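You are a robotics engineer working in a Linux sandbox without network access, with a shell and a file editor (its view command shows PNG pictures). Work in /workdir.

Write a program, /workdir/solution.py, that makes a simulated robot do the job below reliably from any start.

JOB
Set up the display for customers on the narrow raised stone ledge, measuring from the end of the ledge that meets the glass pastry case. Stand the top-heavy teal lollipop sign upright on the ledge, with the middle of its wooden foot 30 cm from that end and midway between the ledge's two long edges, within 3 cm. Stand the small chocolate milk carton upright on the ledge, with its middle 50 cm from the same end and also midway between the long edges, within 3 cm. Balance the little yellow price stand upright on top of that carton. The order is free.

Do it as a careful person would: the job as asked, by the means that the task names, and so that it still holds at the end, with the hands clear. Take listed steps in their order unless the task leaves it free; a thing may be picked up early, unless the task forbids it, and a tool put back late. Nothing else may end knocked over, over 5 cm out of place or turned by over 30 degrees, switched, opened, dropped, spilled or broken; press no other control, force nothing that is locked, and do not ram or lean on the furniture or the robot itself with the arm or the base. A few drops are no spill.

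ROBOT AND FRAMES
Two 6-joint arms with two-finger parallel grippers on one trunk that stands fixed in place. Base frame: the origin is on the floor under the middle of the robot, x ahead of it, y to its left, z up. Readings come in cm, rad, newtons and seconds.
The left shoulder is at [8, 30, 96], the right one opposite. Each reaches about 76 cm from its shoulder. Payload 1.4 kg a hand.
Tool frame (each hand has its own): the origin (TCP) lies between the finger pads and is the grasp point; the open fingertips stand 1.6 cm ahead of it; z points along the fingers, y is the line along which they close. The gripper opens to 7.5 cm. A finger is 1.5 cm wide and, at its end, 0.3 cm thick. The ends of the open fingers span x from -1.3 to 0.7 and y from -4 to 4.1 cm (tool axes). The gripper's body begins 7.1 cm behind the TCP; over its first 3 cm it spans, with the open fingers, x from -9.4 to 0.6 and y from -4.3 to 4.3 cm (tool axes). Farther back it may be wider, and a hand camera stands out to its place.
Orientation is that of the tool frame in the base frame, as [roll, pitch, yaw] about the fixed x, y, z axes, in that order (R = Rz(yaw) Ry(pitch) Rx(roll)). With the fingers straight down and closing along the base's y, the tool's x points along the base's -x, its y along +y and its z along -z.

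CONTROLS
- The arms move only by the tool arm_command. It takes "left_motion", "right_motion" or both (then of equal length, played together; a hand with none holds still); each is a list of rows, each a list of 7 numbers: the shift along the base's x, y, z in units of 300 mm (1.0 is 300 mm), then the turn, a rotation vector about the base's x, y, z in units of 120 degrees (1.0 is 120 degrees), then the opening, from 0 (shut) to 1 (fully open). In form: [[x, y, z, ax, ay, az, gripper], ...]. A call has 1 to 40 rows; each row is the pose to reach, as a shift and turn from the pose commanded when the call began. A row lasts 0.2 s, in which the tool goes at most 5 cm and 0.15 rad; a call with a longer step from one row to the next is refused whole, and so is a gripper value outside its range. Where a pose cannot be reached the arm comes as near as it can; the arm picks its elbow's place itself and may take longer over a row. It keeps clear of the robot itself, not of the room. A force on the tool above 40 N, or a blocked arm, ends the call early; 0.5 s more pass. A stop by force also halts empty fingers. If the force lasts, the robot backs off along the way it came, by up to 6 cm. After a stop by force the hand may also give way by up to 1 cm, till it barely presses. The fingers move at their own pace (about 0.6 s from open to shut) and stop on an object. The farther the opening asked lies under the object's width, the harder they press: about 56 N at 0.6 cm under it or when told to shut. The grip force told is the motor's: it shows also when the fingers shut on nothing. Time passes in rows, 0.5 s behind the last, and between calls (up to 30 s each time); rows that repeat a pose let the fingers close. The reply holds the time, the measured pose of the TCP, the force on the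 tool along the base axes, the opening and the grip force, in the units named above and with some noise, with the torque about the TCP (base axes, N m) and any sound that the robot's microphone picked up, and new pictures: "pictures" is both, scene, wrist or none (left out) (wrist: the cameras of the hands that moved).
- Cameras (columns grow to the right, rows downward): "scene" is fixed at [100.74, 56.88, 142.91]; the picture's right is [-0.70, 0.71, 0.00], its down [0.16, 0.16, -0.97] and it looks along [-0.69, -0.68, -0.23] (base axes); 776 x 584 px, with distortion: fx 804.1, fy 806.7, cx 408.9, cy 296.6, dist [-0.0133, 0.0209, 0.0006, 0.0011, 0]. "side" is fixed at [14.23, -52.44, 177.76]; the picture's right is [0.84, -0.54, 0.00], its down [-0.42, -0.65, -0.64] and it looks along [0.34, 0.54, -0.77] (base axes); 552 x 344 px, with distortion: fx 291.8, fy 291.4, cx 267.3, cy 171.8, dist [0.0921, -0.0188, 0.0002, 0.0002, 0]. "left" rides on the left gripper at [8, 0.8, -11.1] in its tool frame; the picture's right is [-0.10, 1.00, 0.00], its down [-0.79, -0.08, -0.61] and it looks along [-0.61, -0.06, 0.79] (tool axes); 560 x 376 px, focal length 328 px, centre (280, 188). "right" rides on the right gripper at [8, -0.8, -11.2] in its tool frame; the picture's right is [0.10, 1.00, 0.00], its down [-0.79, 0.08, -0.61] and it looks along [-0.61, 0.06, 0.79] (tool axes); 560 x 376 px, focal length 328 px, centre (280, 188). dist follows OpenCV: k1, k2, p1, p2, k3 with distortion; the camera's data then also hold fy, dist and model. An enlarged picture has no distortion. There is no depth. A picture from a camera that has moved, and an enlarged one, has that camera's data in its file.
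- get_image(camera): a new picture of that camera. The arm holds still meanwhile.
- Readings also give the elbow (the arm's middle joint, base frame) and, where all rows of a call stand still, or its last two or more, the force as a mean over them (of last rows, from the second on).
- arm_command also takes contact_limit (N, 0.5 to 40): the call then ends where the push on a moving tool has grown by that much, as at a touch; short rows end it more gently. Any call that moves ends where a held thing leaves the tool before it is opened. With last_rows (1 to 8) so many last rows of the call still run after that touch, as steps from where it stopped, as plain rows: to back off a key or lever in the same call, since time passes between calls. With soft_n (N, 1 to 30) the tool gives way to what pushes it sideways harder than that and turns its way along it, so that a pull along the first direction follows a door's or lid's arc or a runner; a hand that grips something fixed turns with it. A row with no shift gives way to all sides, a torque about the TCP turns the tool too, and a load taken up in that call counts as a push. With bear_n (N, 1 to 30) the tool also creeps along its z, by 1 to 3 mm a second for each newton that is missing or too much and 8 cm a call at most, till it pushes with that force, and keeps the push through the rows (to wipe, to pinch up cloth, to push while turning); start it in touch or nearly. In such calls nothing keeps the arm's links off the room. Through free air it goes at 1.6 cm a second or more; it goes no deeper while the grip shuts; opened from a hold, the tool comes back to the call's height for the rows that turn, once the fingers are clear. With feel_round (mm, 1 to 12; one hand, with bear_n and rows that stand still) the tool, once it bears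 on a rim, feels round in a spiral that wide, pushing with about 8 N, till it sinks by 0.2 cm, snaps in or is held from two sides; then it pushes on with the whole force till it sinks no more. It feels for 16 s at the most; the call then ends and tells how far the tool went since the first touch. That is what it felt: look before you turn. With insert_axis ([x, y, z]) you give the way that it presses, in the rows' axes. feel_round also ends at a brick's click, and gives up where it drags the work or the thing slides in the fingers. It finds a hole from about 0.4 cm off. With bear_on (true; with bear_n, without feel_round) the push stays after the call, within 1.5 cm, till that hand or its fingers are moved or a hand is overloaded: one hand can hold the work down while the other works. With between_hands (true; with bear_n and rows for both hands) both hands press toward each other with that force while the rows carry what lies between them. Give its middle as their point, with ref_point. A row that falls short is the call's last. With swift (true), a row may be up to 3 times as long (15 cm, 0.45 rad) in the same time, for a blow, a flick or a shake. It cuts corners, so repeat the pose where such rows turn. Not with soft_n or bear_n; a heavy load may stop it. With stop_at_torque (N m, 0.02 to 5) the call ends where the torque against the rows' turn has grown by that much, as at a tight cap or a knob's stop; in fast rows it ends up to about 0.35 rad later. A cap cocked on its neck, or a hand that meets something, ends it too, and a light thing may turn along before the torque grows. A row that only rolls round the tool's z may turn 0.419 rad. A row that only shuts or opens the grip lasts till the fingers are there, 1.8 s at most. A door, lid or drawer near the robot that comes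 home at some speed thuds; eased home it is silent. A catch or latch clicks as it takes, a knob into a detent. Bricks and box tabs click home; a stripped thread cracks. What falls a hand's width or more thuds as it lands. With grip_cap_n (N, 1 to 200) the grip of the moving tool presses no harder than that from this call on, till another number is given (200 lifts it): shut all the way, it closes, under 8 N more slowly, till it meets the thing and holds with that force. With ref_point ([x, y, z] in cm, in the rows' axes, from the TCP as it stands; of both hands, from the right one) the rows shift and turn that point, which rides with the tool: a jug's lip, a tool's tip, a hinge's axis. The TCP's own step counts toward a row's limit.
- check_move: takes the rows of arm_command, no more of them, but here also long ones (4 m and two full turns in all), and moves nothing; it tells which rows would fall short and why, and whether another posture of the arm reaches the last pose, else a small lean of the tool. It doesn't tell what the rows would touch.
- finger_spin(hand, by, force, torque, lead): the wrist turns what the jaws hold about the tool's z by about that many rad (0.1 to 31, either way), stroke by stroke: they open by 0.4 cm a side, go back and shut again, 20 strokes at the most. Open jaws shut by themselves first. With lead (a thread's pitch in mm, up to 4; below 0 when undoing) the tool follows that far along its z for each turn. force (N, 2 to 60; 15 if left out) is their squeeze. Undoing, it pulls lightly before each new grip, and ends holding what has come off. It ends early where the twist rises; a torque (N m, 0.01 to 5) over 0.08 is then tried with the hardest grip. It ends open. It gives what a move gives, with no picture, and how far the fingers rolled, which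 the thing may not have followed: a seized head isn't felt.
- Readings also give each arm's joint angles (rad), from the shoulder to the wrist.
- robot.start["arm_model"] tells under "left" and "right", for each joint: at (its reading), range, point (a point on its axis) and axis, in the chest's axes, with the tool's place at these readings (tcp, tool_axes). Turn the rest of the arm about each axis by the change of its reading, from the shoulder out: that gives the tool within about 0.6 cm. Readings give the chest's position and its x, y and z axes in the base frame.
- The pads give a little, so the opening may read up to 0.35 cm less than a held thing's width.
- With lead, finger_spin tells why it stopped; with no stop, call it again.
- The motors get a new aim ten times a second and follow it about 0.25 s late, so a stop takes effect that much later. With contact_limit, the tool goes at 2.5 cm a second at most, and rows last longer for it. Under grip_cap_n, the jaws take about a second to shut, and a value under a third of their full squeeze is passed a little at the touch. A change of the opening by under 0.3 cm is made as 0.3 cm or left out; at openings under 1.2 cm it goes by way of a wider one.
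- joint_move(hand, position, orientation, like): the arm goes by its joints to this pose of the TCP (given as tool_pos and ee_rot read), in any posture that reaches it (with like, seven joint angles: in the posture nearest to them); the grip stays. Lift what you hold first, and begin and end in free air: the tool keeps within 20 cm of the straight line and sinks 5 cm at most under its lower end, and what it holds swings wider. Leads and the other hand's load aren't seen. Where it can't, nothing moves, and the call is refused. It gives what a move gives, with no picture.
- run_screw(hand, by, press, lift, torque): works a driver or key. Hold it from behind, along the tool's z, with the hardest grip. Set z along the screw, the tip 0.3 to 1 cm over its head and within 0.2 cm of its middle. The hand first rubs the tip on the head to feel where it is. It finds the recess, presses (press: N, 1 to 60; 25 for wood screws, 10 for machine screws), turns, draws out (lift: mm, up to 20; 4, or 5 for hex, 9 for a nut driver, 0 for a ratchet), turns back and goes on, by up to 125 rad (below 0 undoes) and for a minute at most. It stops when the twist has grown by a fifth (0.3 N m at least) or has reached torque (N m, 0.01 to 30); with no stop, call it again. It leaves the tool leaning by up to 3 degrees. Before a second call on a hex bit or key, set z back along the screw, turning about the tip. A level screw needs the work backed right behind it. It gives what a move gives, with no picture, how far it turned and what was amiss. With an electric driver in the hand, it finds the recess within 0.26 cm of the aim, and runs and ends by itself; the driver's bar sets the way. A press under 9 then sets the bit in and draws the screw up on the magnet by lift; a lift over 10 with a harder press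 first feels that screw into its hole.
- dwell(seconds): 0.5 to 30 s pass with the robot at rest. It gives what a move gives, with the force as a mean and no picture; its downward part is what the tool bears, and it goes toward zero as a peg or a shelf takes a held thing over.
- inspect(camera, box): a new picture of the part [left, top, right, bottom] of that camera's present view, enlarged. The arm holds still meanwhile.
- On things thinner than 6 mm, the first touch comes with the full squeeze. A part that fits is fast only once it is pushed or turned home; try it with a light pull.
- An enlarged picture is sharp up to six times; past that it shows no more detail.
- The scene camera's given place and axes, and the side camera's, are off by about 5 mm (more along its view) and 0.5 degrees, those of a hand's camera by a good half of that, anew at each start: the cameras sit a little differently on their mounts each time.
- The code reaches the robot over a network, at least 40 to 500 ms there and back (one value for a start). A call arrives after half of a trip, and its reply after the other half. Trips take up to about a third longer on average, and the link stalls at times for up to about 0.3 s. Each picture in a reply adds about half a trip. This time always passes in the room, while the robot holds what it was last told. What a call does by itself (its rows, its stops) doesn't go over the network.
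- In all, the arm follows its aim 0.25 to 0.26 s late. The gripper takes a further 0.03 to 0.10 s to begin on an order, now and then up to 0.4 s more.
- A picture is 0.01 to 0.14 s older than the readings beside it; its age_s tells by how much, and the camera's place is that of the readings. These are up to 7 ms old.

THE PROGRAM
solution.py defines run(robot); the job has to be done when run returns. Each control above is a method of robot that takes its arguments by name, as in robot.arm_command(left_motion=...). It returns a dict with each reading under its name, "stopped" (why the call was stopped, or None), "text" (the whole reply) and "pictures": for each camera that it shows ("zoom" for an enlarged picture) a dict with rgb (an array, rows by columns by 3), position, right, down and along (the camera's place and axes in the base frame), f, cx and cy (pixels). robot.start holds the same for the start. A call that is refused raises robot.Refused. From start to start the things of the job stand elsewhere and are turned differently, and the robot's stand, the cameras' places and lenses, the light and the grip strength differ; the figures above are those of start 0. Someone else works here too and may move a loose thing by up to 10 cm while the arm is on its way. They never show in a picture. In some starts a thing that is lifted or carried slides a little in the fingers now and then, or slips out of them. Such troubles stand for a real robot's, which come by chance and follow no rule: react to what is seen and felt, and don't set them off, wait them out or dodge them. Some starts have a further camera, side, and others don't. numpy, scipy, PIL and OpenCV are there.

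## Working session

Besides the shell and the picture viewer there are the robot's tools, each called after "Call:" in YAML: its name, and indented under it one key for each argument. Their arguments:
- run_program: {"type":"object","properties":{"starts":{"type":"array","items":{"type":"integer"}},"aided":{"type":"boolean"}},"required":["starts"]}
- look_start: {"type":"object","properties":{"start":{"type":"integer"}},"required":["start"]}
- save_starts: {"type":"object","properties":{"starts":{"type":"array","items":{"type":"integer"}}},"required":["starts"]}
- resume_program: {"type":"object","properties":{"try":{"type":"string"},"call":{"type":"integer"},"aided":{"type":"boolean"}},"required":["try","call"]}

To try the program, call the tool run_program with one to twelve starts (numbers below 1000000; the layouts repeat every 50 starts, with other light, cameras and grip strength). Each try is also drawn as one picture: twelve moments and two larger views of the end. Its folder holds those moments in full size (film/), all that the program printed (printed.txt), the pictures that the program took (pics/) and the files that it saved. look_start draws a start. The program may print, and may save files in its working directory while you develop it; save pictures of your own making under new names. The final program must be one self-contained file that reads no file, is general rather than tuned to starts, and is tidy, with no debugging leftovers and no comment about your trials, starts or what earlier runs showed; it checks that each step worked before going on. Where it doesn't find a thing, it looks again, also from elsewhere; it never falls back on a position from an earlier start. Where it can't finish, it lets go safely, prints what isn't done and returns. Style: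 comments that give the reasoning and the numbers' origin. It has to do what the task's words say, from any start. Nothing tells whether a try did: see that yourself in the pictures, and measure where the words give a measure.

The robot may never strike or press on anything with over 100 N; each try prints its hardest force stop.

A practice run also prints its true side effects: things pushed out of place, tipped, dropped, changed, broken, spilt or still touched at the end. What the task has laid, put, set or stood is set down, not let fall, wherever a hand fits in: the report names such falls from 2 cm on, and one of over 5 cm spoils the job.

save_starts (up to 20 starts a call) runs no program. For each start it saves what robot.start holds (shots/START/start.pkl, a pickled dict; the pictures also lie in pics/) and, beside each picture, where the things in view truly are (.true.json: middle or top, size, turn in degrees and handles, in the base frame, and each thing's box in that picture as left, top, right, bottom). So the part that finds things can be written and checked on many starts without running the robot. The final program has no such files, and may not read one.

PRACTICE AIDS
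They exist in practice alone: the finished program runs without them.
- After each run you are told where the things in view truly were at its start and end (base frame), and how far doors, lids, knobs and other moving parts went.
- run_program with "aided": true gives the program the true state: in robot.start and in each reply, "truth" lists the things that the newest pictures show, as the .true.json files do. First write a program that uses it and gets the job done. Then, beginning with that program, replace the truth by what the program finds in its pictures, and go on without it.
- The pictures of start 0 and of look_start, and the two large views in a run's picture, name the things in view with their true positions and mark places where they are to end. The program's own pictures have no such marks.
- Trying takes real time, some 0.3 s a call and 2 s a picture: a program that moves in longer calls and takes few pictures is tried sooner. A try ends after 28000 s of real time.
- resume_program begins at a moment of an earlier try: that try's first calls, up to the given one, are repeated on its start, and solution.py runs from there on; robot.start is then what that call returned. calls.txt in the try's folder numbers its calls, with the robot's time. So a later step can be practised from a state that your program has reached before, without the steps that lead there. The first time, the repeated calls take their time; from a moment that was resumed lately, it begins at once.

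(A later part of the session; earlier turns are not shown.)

```bash
cd /workdir/dev; cat src/50_job.py
```

```text
# ----------------------------------------------------------------------------
# The job
# ----------------------------------------------------------------------------
class Job:
    # Where along y each hand looks at the ledge from, and with which heading (degrees). A view takes in
    # about 55 cm of it. If something is not found, the next round looks from elsewhere.
    SURVEYS = [{"right": [(-48, 0), (-18, 0)], "left": [(11, 0), (36, 0)]},
               {"right": [(-40, -15), (-26, 20), (-4, 25)], "left": [(4, -25), (24, -20), (46, 10)]},
               {"right": [(-54, -10), (-34, 0), (-22, -15)], "left": [(22, 15), (32, 25), (38, -12)]}]

    def __init__(self, robot):
        self.robot = robot
        self.hands = {name: Hand(robot, name) for name in ("right", "left")}
        self.arms = {name: hand.arm for name, hand in self.hands.items()}
        self.scene = None
        self.lost = True        # whether the scene has to be surveyed
        self.checked = set()    # (hand, kind) of the close looks since a thing was last touched

    def obstacles(self):
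        return self.scene.ledge.boxes() + all_boxes(self.scene.things.values()) if self.scene else []

    def look(self, hand):
        return hand.look(self.scene.things.values() if self.scene else ())

    def park(self, hand):
        if np.linalg.norm(hand.place - hand.arm.park[0]) > 3:
            hand.go(free_route(hand.arm, hand.pose, hand.arm.park, hand.opening, self.obstacles()))

    def travel(self, hand, pose):
        for other in self.hands.values():
            if other is not hand:
                self.park(other)
        hand.go(free_route(hand.arm, hand.pose, pose, hand.opening, self.obstacles()))

    def raise_hands(self):
        """The hands start below the ledge: draw them back from its overhang, then go up."""
        for hand in self.hands.values():
            x, y, z = hand.place
            hand.go([(np.array([min(x, 26), y, z]), hand.axes),
                     (np.array([min(x, 26), y, max(z, 100)]), tool_axes(0, np.radians(80))), hand.arm.park])

    # ---- Looking ----

    def survey(self):
        """Find the ledge and the three things, with the fingers shut so that they hide less."""
        views = []
        for stations in self.SURVEYS:
            for name, hand in self.hands.items():
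                self.park(hand)
                hand.opening = 0.0
                for y, heading in stations[name]:
                    self.travel(hand, (np.array([29.0, y, 114.0]), tool_axes(np.radians(heading), np.radians(50))))
                    views.append(self.look(hand))
            ledge = self.scene.ledge if self.scene else find_ledge(views)
            if ledge:
                scene = Scene(ledge, {})
                for kind in STYLES:     # the largest first, as they may hide the smaller
                    thing = locate_anywhere(views, scene, kind)
                    scene = scene.with_thing(thing) if thing else scene
                if len(scene.things) == len(STYLES):
                    self.scene, self.lost, self.checked = scene, False, set()
                    return
        raise Stuck("not found standing on the ledge: " + ", ".join(kind for kind in STYLES if kind not in scene.things)
                    if ledge else "the ledge was not found")

    def examine(self, hand, kind, heading):
        """Measure a thing from close by, from another side if need be."""
        tried = []
        while len(tried) < 4:
            cost, pose = view_pose(hand, self.scene, kind, heading, tried)
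            if np.isinf(cost):
                break
            hand.opening = FULL_OPENING
            self.travel(hand, pose)
            view, before = self.look(hand), self.scene.things[kind]
            thing = locate(view, self.scene, kind)
            if kind == "stand":         # its card is too small for the plain picture
                sharp = hand.enlarge(view, (thing or before).place + STYLES[kind].middle * UP, 7.0)
                thing = locate(sharp, self.scene.with_thing(thing or before), kind, reach=2.0)
            tried.append(pose)
            if thing:
                # A thing seen far aside, or a card seen nearly edge-on, only tells where to look next.
                self.scene.things[kind] = standing(self.scene, thing)
                if not edge_on(view, thing) and np.linalg.norm(thing.place - before.place) < 4:
                    self.anchor(hand, view, thing)
                    self.checked.add((hand.name, kind))
                    return
        raise Upset(f"the {kind} is not where it was")

    def anchor(self, hand, view, thing):
        """Each arm's readings are off in their own way, so both go by the ledge: by its top and its near edge."""
        ledge = self.scene.ledge
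        shift = standing(self.scene, thing).place - thing.place
        near = find_near_edge(view, ledge.top - shift[2], ledge.near - 4, ledge.near + 4)
        if near and abs(ledge.near - near) < 2.3:       # the readings are not off by more; that would be another edge
            shift[0] = ledge.near - near
        self.scene.things[thing.kind] = Thing(thing.kind, thing.place + shift, thing.axes)
        hand.offset = hand.offset + shift
        hand.read(hand.reply)

    def check(self, kind):
        """Examine a thing with the hand that gets the better view of it."""
        def cost(hand):
            return view_pose(hand, self.scene, kind, 0.0)[0] + np.linalg.norm(hand.place - self.scene.things[kind].place) / 20
        self.examine(min(self.hands.values(), key=cost), kind, 0.0)

    # ---- Moving a thing ----

    def approach(self, hand, plan):
        """Bring the open fingers round the thing; False if a last look shows that it has been moved."""
        style, thing = STYLES[plan.kind], self.scene.things[plan.kind]
        start = backed_off(plan.pick, style.back, style.rise)
        hand.opening = plan.opening
        self.travel(hand, start)
        hand.settle(start, 0.25)
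        view = self.look(hand)
        seen = locate(view, self.scene, plan.kind)
        if seen:
            along, across, _ = spin(-heading_of(plan.pick)) @ (seen.place - thing.place)
            if abs(across) > 1.3 or (abs(along) > 2.0 and not edge_on(view, seen)):
                self.scene.things[plan.kind] = standing(self.scene, seen)
                return False
        elif not edge_on(view, thing):      # edge-on, the stand's card need not show at all
            return False
        hand.go([plan.pick], 1.0)
        hand.settle(plan.pick, 0.12)
        return True

    def grip(self, hand, plan):
        """Close on the thing, slowly over the last centimetre; False if the width is not the thing's."""
        hand.jaws(min(plan.width + 1.2, plan.opening), grip_cap_n=STYLES[plan.kind].force)
        hand.jaws(0.0, rows=6)
        return holds(hand, plan)

    def load_slid(self, hand, plan):
        """Look how the load sits in the fingers, and tell whether that has changed."""
        expected = plan.held.carried(plan.pick, hand.pose)
        view = hand.look(self.scene.others(plan.kind) + [expected])
        if plan.kind == "stand":        # it is edge-on to the camera, and rights itself on being set down
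            return False
        grip = hand.place, hand.seen_axes
        expected = plan.held.carried(plan.pick, grip)
        seen = fit_held(view, self.scene.ledge, expected, grip)
        if seen is None:
            return False
        # The fit errs by up to 1 cm and 7 degrees, so less than that is not taken for a slide or a swing.
        swung = seen.axes[:, 2] @ expected.axes[:, 2] < np.cos(np.radians(10))
        slid = swung or expected.place[2] - seen.place[2] > 1.2 or np.linalg.norm(expected.place - seen.place) > 2.0
        if slid:
            plan.held = Thing(plan.kind, seen.place, seen.axes if swung else expected.axes).carried(grip, plan.pick)
        return slid

    def set_down(self, hand, plan, goal):
        """Lower the load on to `goal`, the thing as it is to stand with its tool pose; False if it finds no support."""
        put = upright_pose(hand.arm, self.scene, plan, goal)
        hover = put[0] + 1.8 * UP, put[1]
        hand.go([hover], 0.6)
        hand.settle(hover, 0.2)
        if not holds(hand, plan):
            raise Upset("it left the fingers")
        return hand.lower_until_touch(put[0][2], min(put[0][2], goal[1][0][2]) - 1.3)      # in case the slide was misjudged

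    def carry(self, hand, plan):
        """Lift the gripped thing and stand it on its goal, or else where it was."""
        source = self.scene.things[plan.kind], plan.pick
        hand.go([plan.way[0]], 0.8)
        hand.settle(plan.way[0], 0.4)
        if self.load_slid(hand, plan):
            print(f"The {plan.kind} has slid in the fingers; setting it down to take it afresh.")
        else:
            hand.go([plan.way[1]], 1.5)
            self.load_slid(hand, plan)
            if self.set_down(hand, plan, (plan.result, plan.put)):
                return
            print(f"Nothing is under the {plan.kind}; taking it back.")
            hand.go(plan.way[::-1], 1.5)
        self.set_down(hand, plan, source)

    def let_go(self, hand, plan):
        """Open and back straight out, also if a stop cuts that short once."""
        style = STYLES[plan.kind]
        clear = backed_off(hand.pose, style.back, style.rise)
        for _ in range(2):
            with suppress(Upset):
                hand.release(plan.opening)
                return hand.go([clear], 1.0)
        raise Stuck(f"the {hand.name} hand does not come free")

    def transfer(self, plan):
        hand, kind = self.hands[plan.hand], plan.kind
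        self.checked = set()
        if not self.approach(hand, plan):
            return
        unloaded = hand.arm.bias, hand.doubt
        try:
            if self.grip(hand, plan):
                hand.doubt = hand.doubt + Hand.SAG * (kind != "stand")
                self.carry(hand, plan)
                self.scene.things[kind] = standing(self.scene, plan.held.carried(plan.pick, hand.pose))
        except Upset as upset:
            print(f"While moving the {kind}: {upset}.")
            self.scene.things[kind] = standing(self.scene, plan.held.carried(plan.pick, hand.pose))
            if holds(hand, plan):
                height = self.scene.ledge.top + plan.pick[0][2] - plan.held.place[2]
                hand.lower_until_touch(height, height - 1.3)
        finally:
            self.let_go(hand, plan)
            hand.arm.bias, hand.doubt = unloaded
            hand.read(hand.reply)
        self.check(kind)

    # ---- The whole ----

    def step(self):
        """Do the next look or move; True once fresh looks have shown everything in its place."""
        if self.lost:
            self.survey()
            for kind in ("carton", "stand", "sign"):
                self.check(kind)
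        if not self.scene.open_steps():
            unchecked = [kind for kind in reversed(STYLES) if all(kind != seen for _, seen in self.checked)]
            for kind in unchecked:
                self.check(kind)
            return not self.scene.open_steps()
        plan = next_transfer(self.arms, self.scene)
        if plan is None:
            raise Stuck("there is no safe grip for the next step")
        # The hand that works measures for itself what stands near either end of the way, and the thing last.
        hand = self.hands[plan.hand]
        looks = {other.kind: 0.0 for other in self.scene.others(plan.kind)
                 if min(np.linalg.norm((other.place - place)[:2]) for place, _ in (plan.pick, plan.put)) < 12
                 and view_pose(hand, self.scene, other.kind, 0.0)[0] < 15}
        looks[plan.kind] = heading_of(plan.pick)
        if all((plan.hand, kind) in self.checked for kind in looks):
            self.transfer(plan)
        else:
            for kind, heading in looks.items():
                if (plan.hand, kind) not in self.checked or kind == plan.kind:
                    self.examine(hand, kind, heading)
        return False

    def work(self):
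        self.raise_hands()
        upsets = 0
        for _ in range(30):     # an undisturbed job takes about eight
            try:
                if self.step():
                    return
            except (Upset, self.robot.Refused) as upset:
                print(f"Looking again: {upset}.")
                self.lost, upsets = True, upsets + 1
                if upsets > 3:
                    break
        raise Stuck("too many attempts failed")


def holds(hand, plan):
    """Whether the fingers stand as far apart as the thing is wide. The stand may be held by its foot, too."""
    return 0.03 < hand.width < 1.5 if plan.kind == "stand" else abs(hand.width - plan.width) < 0.5


def run(robot):
    job = Job(robot)
    try:
        job.work()
        print("The sign, the carton and the price stand are in place.")
    except (Stuck, Upset, robot.Refused) as trouble:
        steps = job.scene.open_steps() if job.scene else list(STYLES)
        print(f"Stopped, since {trouble}. Not done: {', '.join(steps) or 'the last check'}.")
    for hand in job.hands.values():
        try:
            job.park(hand)
        except (Upset, robot.Refused) as trouble:
            print(f"Not parked: {trouble}.")
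```

```bash
cd /workdir/dev; cat src/30_plan.py
```

```text
# ----------------------------------------------------------------------------
# Planning. The ledge is above the shoulders and the camera hangs under the
# hand, so everything is taken from the side, with the fingers dipping a little.
# ----------------------------------------------------------------------------
class Style:
    """How one kind of thing is taken, and how it is looked at.

    `sides` lists the headings relative to the thing's long side (degrees), each with the width
    to be gripped, the opening to come with and an extra cost. The hand comes from, and leaves
    to, `back` cm behind and `rise` cm above the grip. `middle` is the height that looks aim at.
    """

    def __init__(self, sides, slants, dips, heights, back, rise, force, middle):
        self.sides, self.slants, self.dips, self.heights = sides, np.radians(slants), np.radians(dips), heights
        self.back, self.rise, self.force, self.middle = back, rise, force, middle


STYLES = {
    # By the post, under the board; hard, since the heavy board would swing in a light grip.
    "sign": Style(sides=[(90, 1.0, 4.5, 0)], slants=[-10, 0, 10], dips=[8, 11, 14, 17, 20], heights=[5.5, 6.2, 7.0],
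                  back=7.0, rise=0.0, force=45, middle=6.0),
    # Above its centre of weight, so that it hangs upright; lightly, as it would be crushed.
    "carton": Style(sides=[(0, 4.0, 7.5, 0), (180, 4.0, 7.5, 0), (90, 6.0, 7.5, 1.5), (-90, 6.0, 7.5, 1.5)],
                    slants=[-8, 0, 8], dips=[10, 17, 24, 31, 38], heights=[4.8, 5.5, 6.2],
                    back=6.5, rise=3.0, force=10, middle=4.2),
    # By the card's faces, above its foot; edge to edge it would buckle.
    "stand": Style(sides=[(0, 0.2, 5.0, 0), (180, 0.2, 5.0, 0)], slants=[-30, -20, -10, 0, 10, 20, 30],
                   dips=[14, 20, 26, 32, 37, 42], heights=[2.5], back=4.0, rise=4.0, force=8, middle=1.6),
}
MARGIN = 0.7            # gap to keep between the arm and anything else: twice the error of a close look
LIFTS = (2.5, 3.5, 6.2, 8.5, 10.5)      # from just clear of the stone to over the stand and over the carton
PUT_HEADINGS = np.radians(np.arange(-70, 71, 10.0))
HIGH_CARRY = 8.0        # the cost of carrying one thing over another, where a slip would topple both
EASY = 3.5              # a transfer that costs no more than this needs no detour
IN_PLACE = 1.5          # of the 3 cm allowed, the rest is left for the error in measuring the ledge


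class Scene:
    """The ledge and the things on it, as last seen."""

    def __init__(self, ledge, things):
        self.ledge, self.things = ledge, things

    def others(self, kind):
        return [thing for name, thing in self.things.items() if name != kind]

    def with_thing(self, thing):
        return Scene(self.ledge, {**self.things, thing.kind: thing})

    def goal(self, kind):
        if kind == "stand":
            return self.things["carton"].place + CARTON_HEIGHT * UP
        return self.ledge.spot(GOAL_FROM_END[kind])

    def stacked(self):
        return "stand" in self.things and self.things["stand"].place[2] > self.ledge.top + CARTON_HEIGHT / 2

    def open_steps(self):
        steps = [kind for kind in GOAL_FROM_END if kind not in self.things
                 or np.linalg.norm((self.things[kind].place - self.goal(kind))[:2]) > IN_PLACE]
        return steps + ["stand"] * ("carton" in steps or not self.stacked())


def between(first, second, step=2.0, angle=0.08):
    """Poses along the straight way between two poses, both ends included."""
    vector = turn_vector(second[1] @ first[1].T)
    count = int(max(np.linalg.norm(second[0] - first[0]) / step, np.linalg.norm(vector) / angle)) + 2
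    share = np.linspace(0, 1, count)[:, None]
    return first[0] + share * (second[0] - first[0]), turn(share * vector) @ first[1]


def through(poses, **steps):
    legs = [between(a, b, **steps) for a, b in zip(poses, poses[1:])]
    return tuple(np.concatenate([legs[0][part][:1]] + [leg[part][1:] for leg in legs]) for part in (0, 1))


def backed_off(pose, back, rise):
    place, axes = pose
    return place - back * unit(axes[..., :, 2] * [1, 1, 0]) + rise * UP, axes


def heading_of(pose):
    return np.arctan2(pose[1][1, 2], pose[1][0, 2])


def thing_points(thing):
    """Points 2 cm apart at most that fill a thing."""
    grids = [(centre, axes, np.meshgrid(*[np.linspace(-h, h, int(h) + 2) for h in half])) for centre, axes, half in thing.boxes()]
    return np.vstack([centre + np.stack(grid, -1).reshape(-1, 3) @ axes.T for centre, axes, grid in grids])


def crowds(thing, others, gap=1.5):
    """Whether a thing would stand too near others. The stand and the carton under it don't count."""
    beside = [other for other in others if abs(other.place[2] - thing.place[2]) < CARTON_HEIGHT / 2]
    return clearance(thing_points(thing), 0.0, all_boxes(beside)) < gap


def rate_grips(arm, style, opening, grips, boxes):
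    """Cost of coming to each grip pose and leaving it with open fingers; infinite where that fails."""
    (places, axes), start = grips, backed_off(grips, style.back, style.rise)[0]
    way = np.stack([places + share * (start - places) for share in np.linspace(0, 1, 5)] + [places + LIFTS[0] * UP], 1)
    joints, reached = arm.inverse(way, np.broadcast_to(axes[:, None], way.shape + (3,)))
    gap = clearance(*arm.spheres(joints[:, :5], hand_spheres(opening)), boxes + [arm.other]).min(1)
    cost = 3 * np.maximum(0, 1.6 - gap) + 15 * np.maximum(0, MARGIN - gap) + 4 * np.maximum(0, 0.25 - arm.slack(joints).min(1))
    return np.where(reached.all(1) & (gap > MARGIN / 3), cost, np.inf)


class Transfer:
    """One pick and put: the hand, the grip's width and opening, and the tool's poses at both ends."""

    def __init__(self, cost, hand, width, opening, held, pick, put):
        self.cost, self.hand, self.width, self.opening = cost, hand, width, opening
        self.kind, self.held, self.pick, self.put = held.kind, held, pick, put
        self.result, self.way = held.carried(pick, put), None

    def find_way(self, arm, scene):
        """Look for the lowest clear way with the load: what slips from low down comes to least harm."""
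        hand, load = hand_spheres(self.width), (thing_points(self.held) - self.pick[0]) @ self.pick[1]
        fixed, loose = scene.ledge.boxes() + [arm.other], all_boxes(scene.others(self.kind))
        room = 1.8 if self.kind == "stand" else 2.9     # under the load, for a slide; the stand would be out of the fingers
        for lift, pull in product(LIFTS, (0.0, 3.0)):
            height = max(self.pick[0][2], self.put[0][2]) + lift
            aloft = [(np.array([max(place[0] - pull, min(place[0], scene.ledge.near + 4)), place[1], height]), axes)
                     for place, axes in (self.pick, self.put)]      # drawn in for reach, but never off the ledge
            joints, reached = arm.inverse(*through([self.pick] + aloft + [self.put]), reserve=0.6)
            gap = clearance(*arm.spheres(joints, hand), fixed + loose)
            places, axes = through(aloft)
            points = places[:, None] + load @ flip(axes)
            if (reached.all() and gap.min() > min(MARGIN, gap[0], gap[-1]) - 0.05
                    and min(clearance(points - by * UP, 0.0, loose).min() for by in (0, room - 1.7)) > 1.7
                    and arm.inverse(places + 2 * UP, axes, reserve=0.6)[1].all()):      # the command runs ahead of a load
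                self.way = aloft
                self.cost += HIGH_CARRY * (lift > 4)
                return True
        return False


def plan_transfer(arms, scene, kind, goal, put_headings=PUT_HEADINGS):
    """The best way to take a thing to the place `goal` with one hand, or None."""
    thing, style = scene.things[kind], STYLES[kind]
    if kind == "carton" and scene.stacked():
        return None
    boxes = scene.ledge.boxes() + all_boxes(scene.others(kind))
    slants, dips, heights = (grid.ravel() for grid in np.meshgrid(style.slants, style.dips, style.heights))
    # The fingers pass close under the sign's board, which is measured along with the post and so needs less margin.
    board, board_at_goal = ([(centre, axes, half - 0.4) for centre, axes, half in Thing(kind, place, thing.axes).boxes()[3:]]
                            for place in (thing.place, goal))
    options, ends = [], {}
    for (name, arm), (side, width, opening, side_cost) in product(arms.items(), style.sides):
        headings = wrap(thing.yaw + np.radians(side) + slants)
        if np.abs(headings).min() > np.pi / 2:
            continue
        picks = thing.place + np.outer(heights, UP), tool_axes(headings, dips)
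        costs = rate_grips(arm, style, opening, picks, boxes + board) + side_cost + np.abs(dips - style.dips[-2]) / 2
        costs += (slants / (0.3 if kind == "stand" else 0.15)) ** 2
        costs += 0.3 * (heights - heights.min())      # a low grip leaves room for a slide
        for i in np.flatnonzero(np.isfinite(costs)):
            turned = headings[i:i + 1] if kind == "sign" else put_headings      # the sign keeps facing the customers
            key = name, dips[i], heights[i], turned[0]
            if key not in ends:
                puts = np.tile(goal + heights[i] * UP, (len(turned), 1)), tool_axes(turned, np.full(len(turned), dips[i]))
                ends[key] = puts, rate_grips(arm, style, opening, puts, boxes + board_at_goal)
            puts, end_costs = ends[key]
            totals = costs[i] + end_costs + 0.3 * np.abs(wrap(turned - headings[i]))
            # Closing fingers swing the carton and the stand square to their pads; the round post stays as it is.
            held = thing if kind == "sign" else Thing(kind, thing.place, spin(thing.yaw + slants[i]))
            options += [Transfer(totals[j], name, width, opening, held, (picks[0][i], picks[1][i]), (puts[0][j], puts[1][j]))
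                        for j in np.argsort(totals)[:3] if np.isfinite(totals[j])]
    options = [plan for plan in sorted(options, key=lambda plan: plan.cost)[:60] if not crowds(plan.result, scene.others(kind))]
    return next((plan for plan in options[:20] if plan.find_way(arms[plan.hand], scene)), None)


def next_transfer(arms, scene):
    """The next move: the first open step, or a move aside that makes the open steps go better."""
    todo = scene.open_steps()
    steps = todo[:1] if todo[0] == "sign" else todo     # the sign ends far from the other two

    def outlook(state):
        """How hard the steps are from that state, and the first one's plan."""
        total, plans = 0.0, []
        for kind in steps:
            plan = plan_transfer(arms, state, kind, state.goal(kind))
            if plan is None:
                return total + (40 if plans else 80), (plans + [None])[0]
            total, plans, state = total + max(0, plan.cost - EASY), plans + [plan], state.with_thing(plan.result)
        return total, plans[0]

    def in_the_way(spot):
        """Whether a thing at `spot` would stand between the carton and its goal."""
        low, high = sorted([scene.things["carton"].place[1], scene.goal("carton")[1]])
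        return "carton" in todo and low - 5 < spot[1] < high + 5

    best_cost, best = outlook(scene)
    detour = 1.5        # what one more transfer is reckoned to cost
    for kind in ("stand", "carton") if "carton" in todo else ("stand",):
        # It may be turned where it is, or go between the sign's and the carton's goals or beyond the carton's.
        here = np.r_[scene.things[kind].place[:2], scene.ledge.top]
        spots = [scene.ledge.spot(GOAL_FROM_END["carton"] + along) + [across, 0, 0]
                 for along in (-9, 12, 17, 24, 32, 41) for across in (0, -2.5)] + [here] * (not scene.stacked())
        spots.sort(key=lambda spot: (kind == "stand" and in_the_way(spot), np.linalg.norm(spot - here)))
        for spot, heading in product(spots, np.radians([0, -30, 30] if kind == "stand" else [0])):
            if best_cost <= 2 * detour:
                return best
            aside = plan_transfer(arms, scene, kind, spot, heading + np.radians([-10.0, 0, 10]))
            cost = np.inf if aside is None else detour + max(0, aside.cost - EASY)
            if cost < best_cost - 0.5:
                after = outlook(scene.with_thing(aside.result))[0]
                if cost + after < best_cost - 0.5:
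                    best_cost, best = cost + after, aside
                    if after < 1 and cost < 3 * detour:
                        return best
    return best


def upright_pose(arm, scene, plan, goal):
    """The tool's pose that puts the load, as it now sits in the fingers, on its spot and as upright as the arm can.

    `goal` is the thing as it is to stand, with the tool's pose that was planned for that.
    """
    thing, planned = goal
    arrival = plan.held.carried(plan.pick, planned)
    twists = turn(np.outer([1, 0.7, 0.4, 0], np.cross(arrival.axes[:, 2], UP)))
    places, axes = thing.place + apply(twists, planned[0] - arrival.place), twists @ planned[1]
    joints, reached = arm.inverse(places, axes, reserve=0.5)
    gap = clearance(*arm.spheres(joints, hand_spheres(plan.opening)), scene.ledge.boxes() + all_boxes(scene.others(plan.kind)))
    best = np.argmax(np.r_[(reached & (gap > MARGIN))[:-1], True])
    return places[best], axes[best]


def free_route(arm, start, end, opening, boxes):
    """Poses of the clearest way between two poses: straight if possible, else drawn back from the ledge."""
    hand, routes = hand_spheres(opening), []
    pulls = ((0, 6), (6, 0), (6, 6), (12, 6), (6, 12), (12, 12), (18, 18))
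    detours = [[(place + [-by, 0, rise], axes) for (place, axes), by in zip((start, end), pull)] for rise in (0, 4) for pull in pulls]
    for vias in [[]] + detours:
        joints, reached = arm.inverse(*through([start] + vias + [end]), reserve=0.0)
        gap = clearance(*arm.spheres(joints, hand), boxes + [arm.other])
        routes.append((gap.min() - min(2.0, gap[0], gap[-1]) - 0.5 * (~reached).sum(), vias + [end]))
        if routes[-1][0] > -0.15:
            break
    return max(routes, key=lambda route: route[0])[1]


def view_pose(hand, scene, kind, heading, tried=()):
    """Cost and pose of the best close view of a thing: near `heading`, and away from the poses `tried`."""
    thing, ledge, arm = scene.things[kind], scene.ledge, hand.arm
    target = thing.place + STYLES[kind].middle * UP
    # The line of sight has a heading, a length and a slope. The fingers dip further, so that the thing
    # shows under or between their tips, and may point aside where the arm cannot turn any more.
    grid = np.meshgrid(np.radians(np.arange(-80, 81, 10.0)), [23, 27, 31], np.radians([4, 11, 18, 25]),
                       np.radians([21, 27, 33]), np.radians([-18, 0, 18]))
    headings, distances, slopes, further, aside = (values.ravel() for values in grid)
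    sight = tool_axes(headings, slopes)[:, :, 2] * distances[:, None]
    axes = tool_axes(headings + aside, slopes + further)
    places = target - sight - apply(axes, hand.lens * [1, 0, 1])
    joints, reached = arm.inverse(places, axes)
    gap = clearance(*arm.spheres(joints, hand_spheres(FULL_OPENING)), ledge.boxes() + all_boxes(scene.things.values()) + [arm.other])
    cost = 2 * np.abs(wrap(headings + aside - heading)) + (distances - 23) / 5 + 6 * np.abs(slopes - 0.31) + 4 * np.abs(aside)

    def shown(points):
        return hand.field.sees(hand.field.depth, (points - places[:, None]) @ axes)

    # The picture should hold the thing's lowest 9 cm and some 15 cm of the ledge's lower front edge.
    points = thing_points(thing)
    cost += 12 * (1 - shown(points[points[:, 2] < thing.place[2] + 9]).mean(1))
    edge = [ledge.near, target[1], ledge.top - LEDGE_THICK] + np.outer(np.arange(-24, 25, 4), [0, 1, 0])
    cost += 2.5 * (shown(edge + [-2, 0, 0]).sum(1) < 4)
    # Nothing else should reach into the cone of sight.
    share = np.linspace(0.1, 0.6, 8)
    cost += 2 * np.maximum(0, -clearance(target - share[:, None] * sight[:, None], 3.5 * (1 - share), all_boxes(scene.others(kind))))
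    if kind == "stand":     # edge-on the card has no area, and face-on its turn hardly shows
        facing = np.abs(np.sin(headings - thing.yaw))
        cost += 40 * np.maximum(0, 0.55 - facing) + 1.5 * (facing > 0.93)
    if kind == "carton":    # its turn shows best where two of its walls do
        cost += 4 * np.maximum(0, 0.6 - np.abs(np.sin(2 * (headings - thing.yaw))))
    for place, _ in tried:
        cost += 10 * (np.linalg.norm(places - place, axis=1) < 5)
    cost[~reached | (gap < 2.5)] = np.inf
    best = cost.argmin()
    return cost[best], (places[best], axes[best])
```

```bash
cd /workdir/dev; cat src/20_see.py src/40_hand.py
```

```text
# ----------------------------------------------------------------------------
# Pictures
# ----------------------------------------------------------------------------
# In the plane of log(red/green) and log(blue/green), with the granite as the
# origin, each material keeps its direction; gloss only draws it towards the
# origin. Per colour: that direction and the half width of its window (degrees),
# and the distances from the origin over which its score rises from 0 to 1.
COLOURS = {"teal": (174, 24, 0.10, 0.35), "green": (-135, 34, 0.08, 0.30), "card": (-86, 14, 0.12, 0.40),
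           "ochre": (-64, 20, 0.16, 0.40), "wood": (-50, 18, 0.22, 0.50), "orange": (-62, 16, 0.55, 0.95)}
FAR = 999.0


def ramp(values, low, high):
    return np.clip((values - low) / (high - low), 0, 1)


def sample(image, pixels):
    """Values of a float picture at pixels of any leading shape; zero outside."""
    flat = pixels.reshape(-1, 2)
    padded = np.zeros(((len(flat) // 1024 + 1) * 1024, 2), np.float32)     # remap wants a modest 2-d grid
    padded[:len(flat)] = np.clip(flat, -9, 9999)
    values = cv2.remap(image, padded.reshape(-1, 1024, 2), None, cv2.INTER_LINEAR)
    return values.reshape((-1,) + image.shape[2:])[:len(flat)].reshape(pixels.shape[:-1] + image.shape[2:])


def corners(box):
    centre, axes, half = box
    return centre + (np.array(list(product((-1, 1), repeat=3))) * half) @ axes.T


def hand_outline(opening):
    """Convex pieces of the hand that its own camera sees, in the tool frame."""
    pieces = [np.array(list(product((0.6, -9.4), (-4.3, 4.3), (-6.2, -7.5))))]
    finger = np.array([[0.7, 0, 1.6], [0.7, 0.3, 1.6], [-1.3, 0, 1.6], [-1.3, 0.3, 1.6], [0.6, 0, -7.2],
                       [0.6, 2.3, -5.0], [0.6, 2.8, -6.3], [0.6, 2.6, -7.4], [-9.4, 0, -5.8], [-9.4, 2.6, -6.2]])
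    return pieces + [(finger + [0, opening / 2, 0]) * [1, side, 1] for side in (-1, 1)]


def camera_axes(picture):
    return Rotation.from_matrix(np.column_stack([picture[key] for key in ("right", "down", "along")])).as_matrix()


class View:
    """A hand camera's picture, with the camera's place and axes (columns: right, down, along)."""

    def __init__(self, picture, place, axes):
        self.rgb = np.ascontiguousarray(picture["rgb"], dtype=np.uint8)
        self.focal, self.centre = picture["f"], np.array([picture["cx"], picture["cy"]]) - 0.5
        self.place, self.axes = place, axes
        smooth = cv2.GaussianBlur(self.rgb.astype(np.float32), (0, 0), 0.9) + 4     # + 4 calms the darkest pixels
        self.light = cv2.GaussianBlur((self.rgb / np.float32(255)) ** 2, (0, 0), 0.7)      # edges blur evenly in this scale
        self.tint = np.log(smooth[..., ::2] / smooth[..., 1:2])
        self.depth = np.full(self.rgb.shape[:2], FAR, np.float32)      # how far each pixel's sight is free

    def white(self):
        """The granite's tint: the commonest one among the bright, pale pixels."""
        tints = self.tint[self.light[..., 1] > np.median(self.light[..., 1])]
        white = np.zeros(2)
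        for radius in (0.3, 0.15, 0.08):
            near = np.linalg.norm(tints - white, axis=1) < radius
            white = np.median(tints[near], axis=0) if near.any() else white
        return white

    def classify(self, white):
        red, blue = np.moveaxis(self.tint - np.float32(white), -1, 0)
        hue, strength = np.degrees(np.arctan2(blue, red)), np.hypot(red, blue)
        self.scores = {name: ramp(np.abs(wrap(hue - middle, 360)), width, 0.4 * width) * ramp(strength, pale, full)
                       for name, (middle, width, pale, full) in COLOURS.items()}
        self.warmth = np.clip(strength * np.cos(np.radians(hue - COLOURS["orange"][0])), -0.1, 0.9)

    def local(self, points):
        return (points - self.place) @ self.axes

    def project(self, points):
        local = self.local(points)
        return self.focal * local[..., :2] / np.maximum(local[..., 2:], 1.0) + self.centre

    def cover(self, depth, points, distance=0.0):
        """Mark in `depth` that the convex hull of `points` hides what lies beyond `distance`."""
        if self.local(points)[:, 2].max() > 1:
            mask = np.zeros(depth.shape, np.uint8)
            hull = cv2.convexHull(np.round(self.project(points)).astype(np.int32))
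            cv2.fillConvexPoly(mask, hull, 1)
            cv2.polylines(mask, [hull], True, 1, int(self.focal / 50))      # 0.6 degrees of margin
            depth[(mask > 0) & (depth > distance)] = distance

    def sight(self, ledge, others):
        """The free sight that the own hand, the ledge's front and other things leave."""
        depth = self.depth.copy()
        if self.place[2] < ledge.top + 1:
            ahead = self.place[1] + np.linspace(-40, 40, 81)
            front = np.array(list(product([ledge.near], ahead, (ledge.top, ledge.top - 20))))
            front = front[self.local(front)[:, 2] > 1]
            if len(front):
                self.cover(depth, front)
        for box in all_boxes(others):
            self.cover(depth, corners(box), self.local(box[0])[2] + 1.5)
        return depth

    def sees(self, depth, points):
        distance = self.local(points)[..., 2]
        return (distance > 2) & (sample(depth, self.project(points)) > np.minimum(distance, 200))


def straight_edges(view):
    """For each long straight edge: the normal of the plane of sight through it, its middle ray and its error (rad)."""
    grey = cv2.cvtColor(view.rgb, cv2.COLOR_RGB2GRAY)
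    warmth = np.clip(128 + 70 * (view.tint[..., 0] - view.tint[..., 1]), 0, 255).astype(np.uint8)
    found = [cv2.createLineSegmentDetector().detect(image)[0] for image in (grey, warmth)]
    ends = np.concatenate([lines.reshape(-1, 2, 2) for lines in found if lines is not None] + [np.zeros((1, 2, 2))])
    length = np.linalg.norm(ends[:, 1] - ends[:, 0], axis=1)
    along = ends[:, :1] + (ends[:, 1:] - ends[:, :1]) * np.linspace(0.1, 0.9, 5)[:, None]
    keep = (length > 18) & (sample(view.depth, along).min(1) > FAR - 1)
    rays = np.dstack([(ends[keep] - view.centre) / view.focal, np.ones((keep.sum(), 2))]) @ view.axes.T
    return unit(np.cross(rays[:, 0], rays[:, 1])), unit(rays.mean(1)), 0.002 + 0.25 / length[keep]


def level_by_edges(view, spread):
    """The small turn of the camera, and its covariance, that lines the room's edges up with x, y and z.

    The counter, tiles and shelves are square to the robot. `spread` is the covariance expected beforehand.
    """
    normals, middles, sigma = straight_edges(view)
    weight = np.linalg.inv(spread)

    def misfit(correction):
        turned, ahead = normals @ flip(turn(correction)), middles @ flip(turn(correction))
        return turned, turned / np.sqrt(np.maximum(1 - ahead ** 2, 0.1))

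    # The edges vote among random turns; the winner is polished by robust least squares.
    seeds = np.random.default_rng(0).multivariate_normal(np.zeros(3), 1.5 * spread, 1500)
    off = np.abs(misfit(seeds)[1]).min(-1)
    votes = (np.minimum(0.012 / sigma, 3) * np.exp(-0.5 * (off / np.hypot(sigma, 0.012)) ** 2)).sum(1)
    correction = seeds[np.argmax(votes - 0.5 * np.einsum("ni,ij,nj->n", seeds, weight, seeds))]
    for slack in (0.012, 0.008, 0.004, 0.002, 0, 0):
        turned, off = misfit(correction)
        rows, axis = np.arange(len(off)), np.abs(off).argmin(1)
        width = np.hypot(sigma, slack)
        trust = 1 / (1 + (off[rows, axis] / width / 2) ** 2) ** 2 / width ** 2
        jac = np.cross(turned, np.eye(3)[axis])
        normal = (jac.T * trust) @ jac + weight
        correction = correction - np.linalg.solve(normal, (jac.T * trust) @ turned[rows, axis] + weight @ correction)
    return correction, np.linalg.inv(normal)


# ----------------------------------------------------------------------------
# A hand: its readings corrected by what its camera sees, and its moves
# ----------------------------------------------------------------------------
class Upset(Exception):
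    """A step did not go as planned; the scene has to be looked at anew."""


class Stuck(Exception):
    """The job cannot be finished."""


class Hand:
    # The readings are off by some degrees, nearly all of it in the wrist's three joints.
    FIRST_DOUBT = np.diag(np.radians([0.45, 0.4, 0.4, 2.2, 1.7, 2.8]) ** 2)
    DRIFT = np.diag(np.radians([0.03, 0.03, 0.03, 0.15, 0.15, 0.15]) ** 2)     # from picture to picture
    SAG = np.diag(np.radians([0, 0.4, 0.4, 1.5, 0.5, 0.5]) ** 2)               # more under a load
    SCATTER = np.eye(3) * np.radians(0.35) ** 2     # what offsets of the joints leave unexplained

    def __init__(self, robot, name):
        self.robot, self.name, start = robot, name, robot.start
        self.arm = Arm(start["arm_model"][name], np.array(start["chest position"]))
        self.doubt, self.whites = self.FIRST_DOUBT, []
        self.opening, self.offset = FULL_OPENING, np.zeros(3)
        self.read(start)
        picture = start["pictures"][name]
        self.lens = self.axes.T @ (picture["position"] - self.place)
        # What the camera can see past the open fingers, in the tool frame.
        self.field = View(picture, self.lens, self.axes.T @ camera_axes(picture))
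        for piece in hand_outline(FULL_OPENING):
            self.field.cover(self.field.depth, piece)

    def read(self, reply):
        self.reply, self.width = reply, reply[self.name + "_width"]
        self.joints = np.array(reply[self.name + "_joint angles"], float)[Arm.JOINTS]
        self.read_place = np.array(reply[self.name + "_tool_pos"], float)
        self.read_axes = Rotation.from_euler("xyz", reply[self.name + "_ee_rot"]).as_matrix()
        shift, twist = self.arm.error(self.joints)
        self.place, self.axes = self.read_place + shift + self.offset, twist @ self.read_axes

    @property
    def pose(self):
        return self.place, self.axes

    def view_of(self, picture, axes):
        """A view from the camera of the hand, were the hand turned to `axes`."""
        view = View(picture, self.place + axes @ self.lens, axes @ self.read_axes.T @ camera_axes(picture))
        for piece in hand_outline(self.width):
            view.cover(view.depth, self.place + piece @ axes.T)
        return view

    def look(self, things=()):
        """Take a picture, and learn from the room's edges in it how the hand is truly turned."""
        picture = self.robot.get_image(camera=self.name)["pictures"][self.name]
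        view = self.view_of(picture, self.axes)
        for centre, axes, half in all_boxes(things):        # their edges are not square to the room
            view.cover(view.depth, corners((centre, axes, half + 0.5)))
        # One step of a Kalman filter on the joints' offsets.
        jac, doubt = self.arm.jacobian(self.joints)[2][3:], self.doubt + self.DRIFT
        spread = jac @ doubt @ jac.T + self.SCATTER
        correction, left = level_by_edges(view, spread)
        gain = doubt @ jac.T @ np.linalg.inv(spread)
        self.arm.bias = self.arm.bias + gain @ correction
        self.doubt = doubt - gain @ (spread - left) @ gain.T
        self.seen_axes = turn(correction) @ self.axes
        self.read(self.reply)
        view = self.view_of(picture, self.seen_axes)
        if len(self.whites) < 2:        # the first pictures are full of granite
            self.whites.append(view.white())
        view.classify(np.mean(self.whites, axis=0))
        return view

    def enlarge(self, view, target, half_width):
        """A sharper view of the surroundings of `target` in the view just taken."""
        size = np.array(view.depth.shape[::-1])
        half = size * np.clip(view.focal * half_width / view.local(target)[2] / size[0], 1 / 12, 1 / 2)
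        middle = np.clip(view.project(target), half, size - half)
        reply = self.robot.inspect(camera=self.name, box=[int(edge) for edge in np.r_[middle - half, middle + half]])
        view = self.view_of(reply["pictures"]["zoom"], self.seen_axes)
        view.classify(np.mean(self.whites, axis=0))
        return view

    def play(self, places, axes, openings, **options):
        """Send up to 40 poses as read, relative to the present one, so that the command stays as far ahead as it is."""
        rows = np.c_[(places - self.read_place) / 30, turn_vector(axes @ self.read_axes.T) / np.radians(120),
                     np.clip(openings / FULL_OPENING, 0, 1)]
        self.read(self.robot.arm_command(**{self.name + "_motion": rows.tolist()}, **options))
        if self.reply["stopped"]:
            raise Upset(f"the {self.name} arm {self.reply['stopped']}")

    def go(self, poses, step=3.0):
        """Move through true poses, by `step` cm a row at most and turning slower in proportion."""
        for place, axes in poses:
            shift, twist = self.arm.error(self.arm.inverse(place, axes, reserve=0.0)[0])
            target = place - shift - self.offset, twist.T @ axes
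            # A call ends early at a row out of reach; the sag of the joints alone stays under 3 cm.
            for _ in range(4):
                places, tilts = between((self.read_place, self.read_axes), target, step, 0.02 + 0.03 * step)
                self.play(places[1:41], tilts[1:41], np.full(len(places[1:41]), self.opening))
                if len(places) <= 41 and np.linalg.norm(self.read_place - target[0]) < 3.5:
                    break
            else:
                raise Upset(f"the {self.name} arm does not get to {np.round(place)}")

    def settle(self, pose, within):
        """Make up for what the soft joints fall short of a pose. Only upwards may that take more than 1.2 cm of push."""
        push = np.zeros(3)
        for attempt in range(4):
            miss = pose[0] - self.place
            if np.linalg.norm(miss) < within or np.linalg.norm(np.minimum(push, [99, 99, 0])) > 1.2:
                break
            aim = self.place + miss / max(1.0, np.linalg.norm(miss) / 1.2)
            self.go([(aim, self.axes if attempt else pose[1])], 0.6)
            push += aim - self.place

    def shift(self, vector, step):
        self.go([(self.place + vector, self.axes)], step)

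    def jaws(self, opening, rows=4, **options):
        openings = np.r_[np.linspace(self.width, opening, rows + 1)[1:], opening]
        self.opening = opening
        self.play(np.tile(self.read_place, (rows + 1, 1)), np.tile(self.read_axes, (rows + 1, 1, 1)), openings, **options)

    def lower_until_touch(self, height, lowest):
        """Feel down with the load, which should touch with the tool at `height`; False if nothing is there by `lowest`.

        Friction drowns the force readings, but the tool stops following its command once the load stands.
        """
        heights = [self.place[2]]
        while heights[-1] > lowest and len(heights) < 50:
            self.shift(-0.35 * UP, 0.18)
            heights.append(self.place[2])
            # The joints' friction alone may hold the first three steps back, so an early touch has to last longer.
            early = np.clip(np.ceil((heights[-1] - height - 0.75) / 0.25), 0, 3)
            steps = int(max(2 + early, 6 - len(heights)))
            if len(heights) > steps and max(heights[-1 - steps:]) - heights[-1] < 0.09 * steps:
                self.shift(0.3 * (steps - 1) * UP, 0.3)     # take most of the pressure off again
                return True
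        return False

    def release(self, opening):
        """Open in stages, so that a thing which stands a little askew settles against the pads."""
        width = self.width
        for wider, rows in ((0.35, 2), (1.0, 4)):
            self.jaws(min(width + wider, FULL_OPENING), rows)
        self.jaws(max(opening, self.opening))
```

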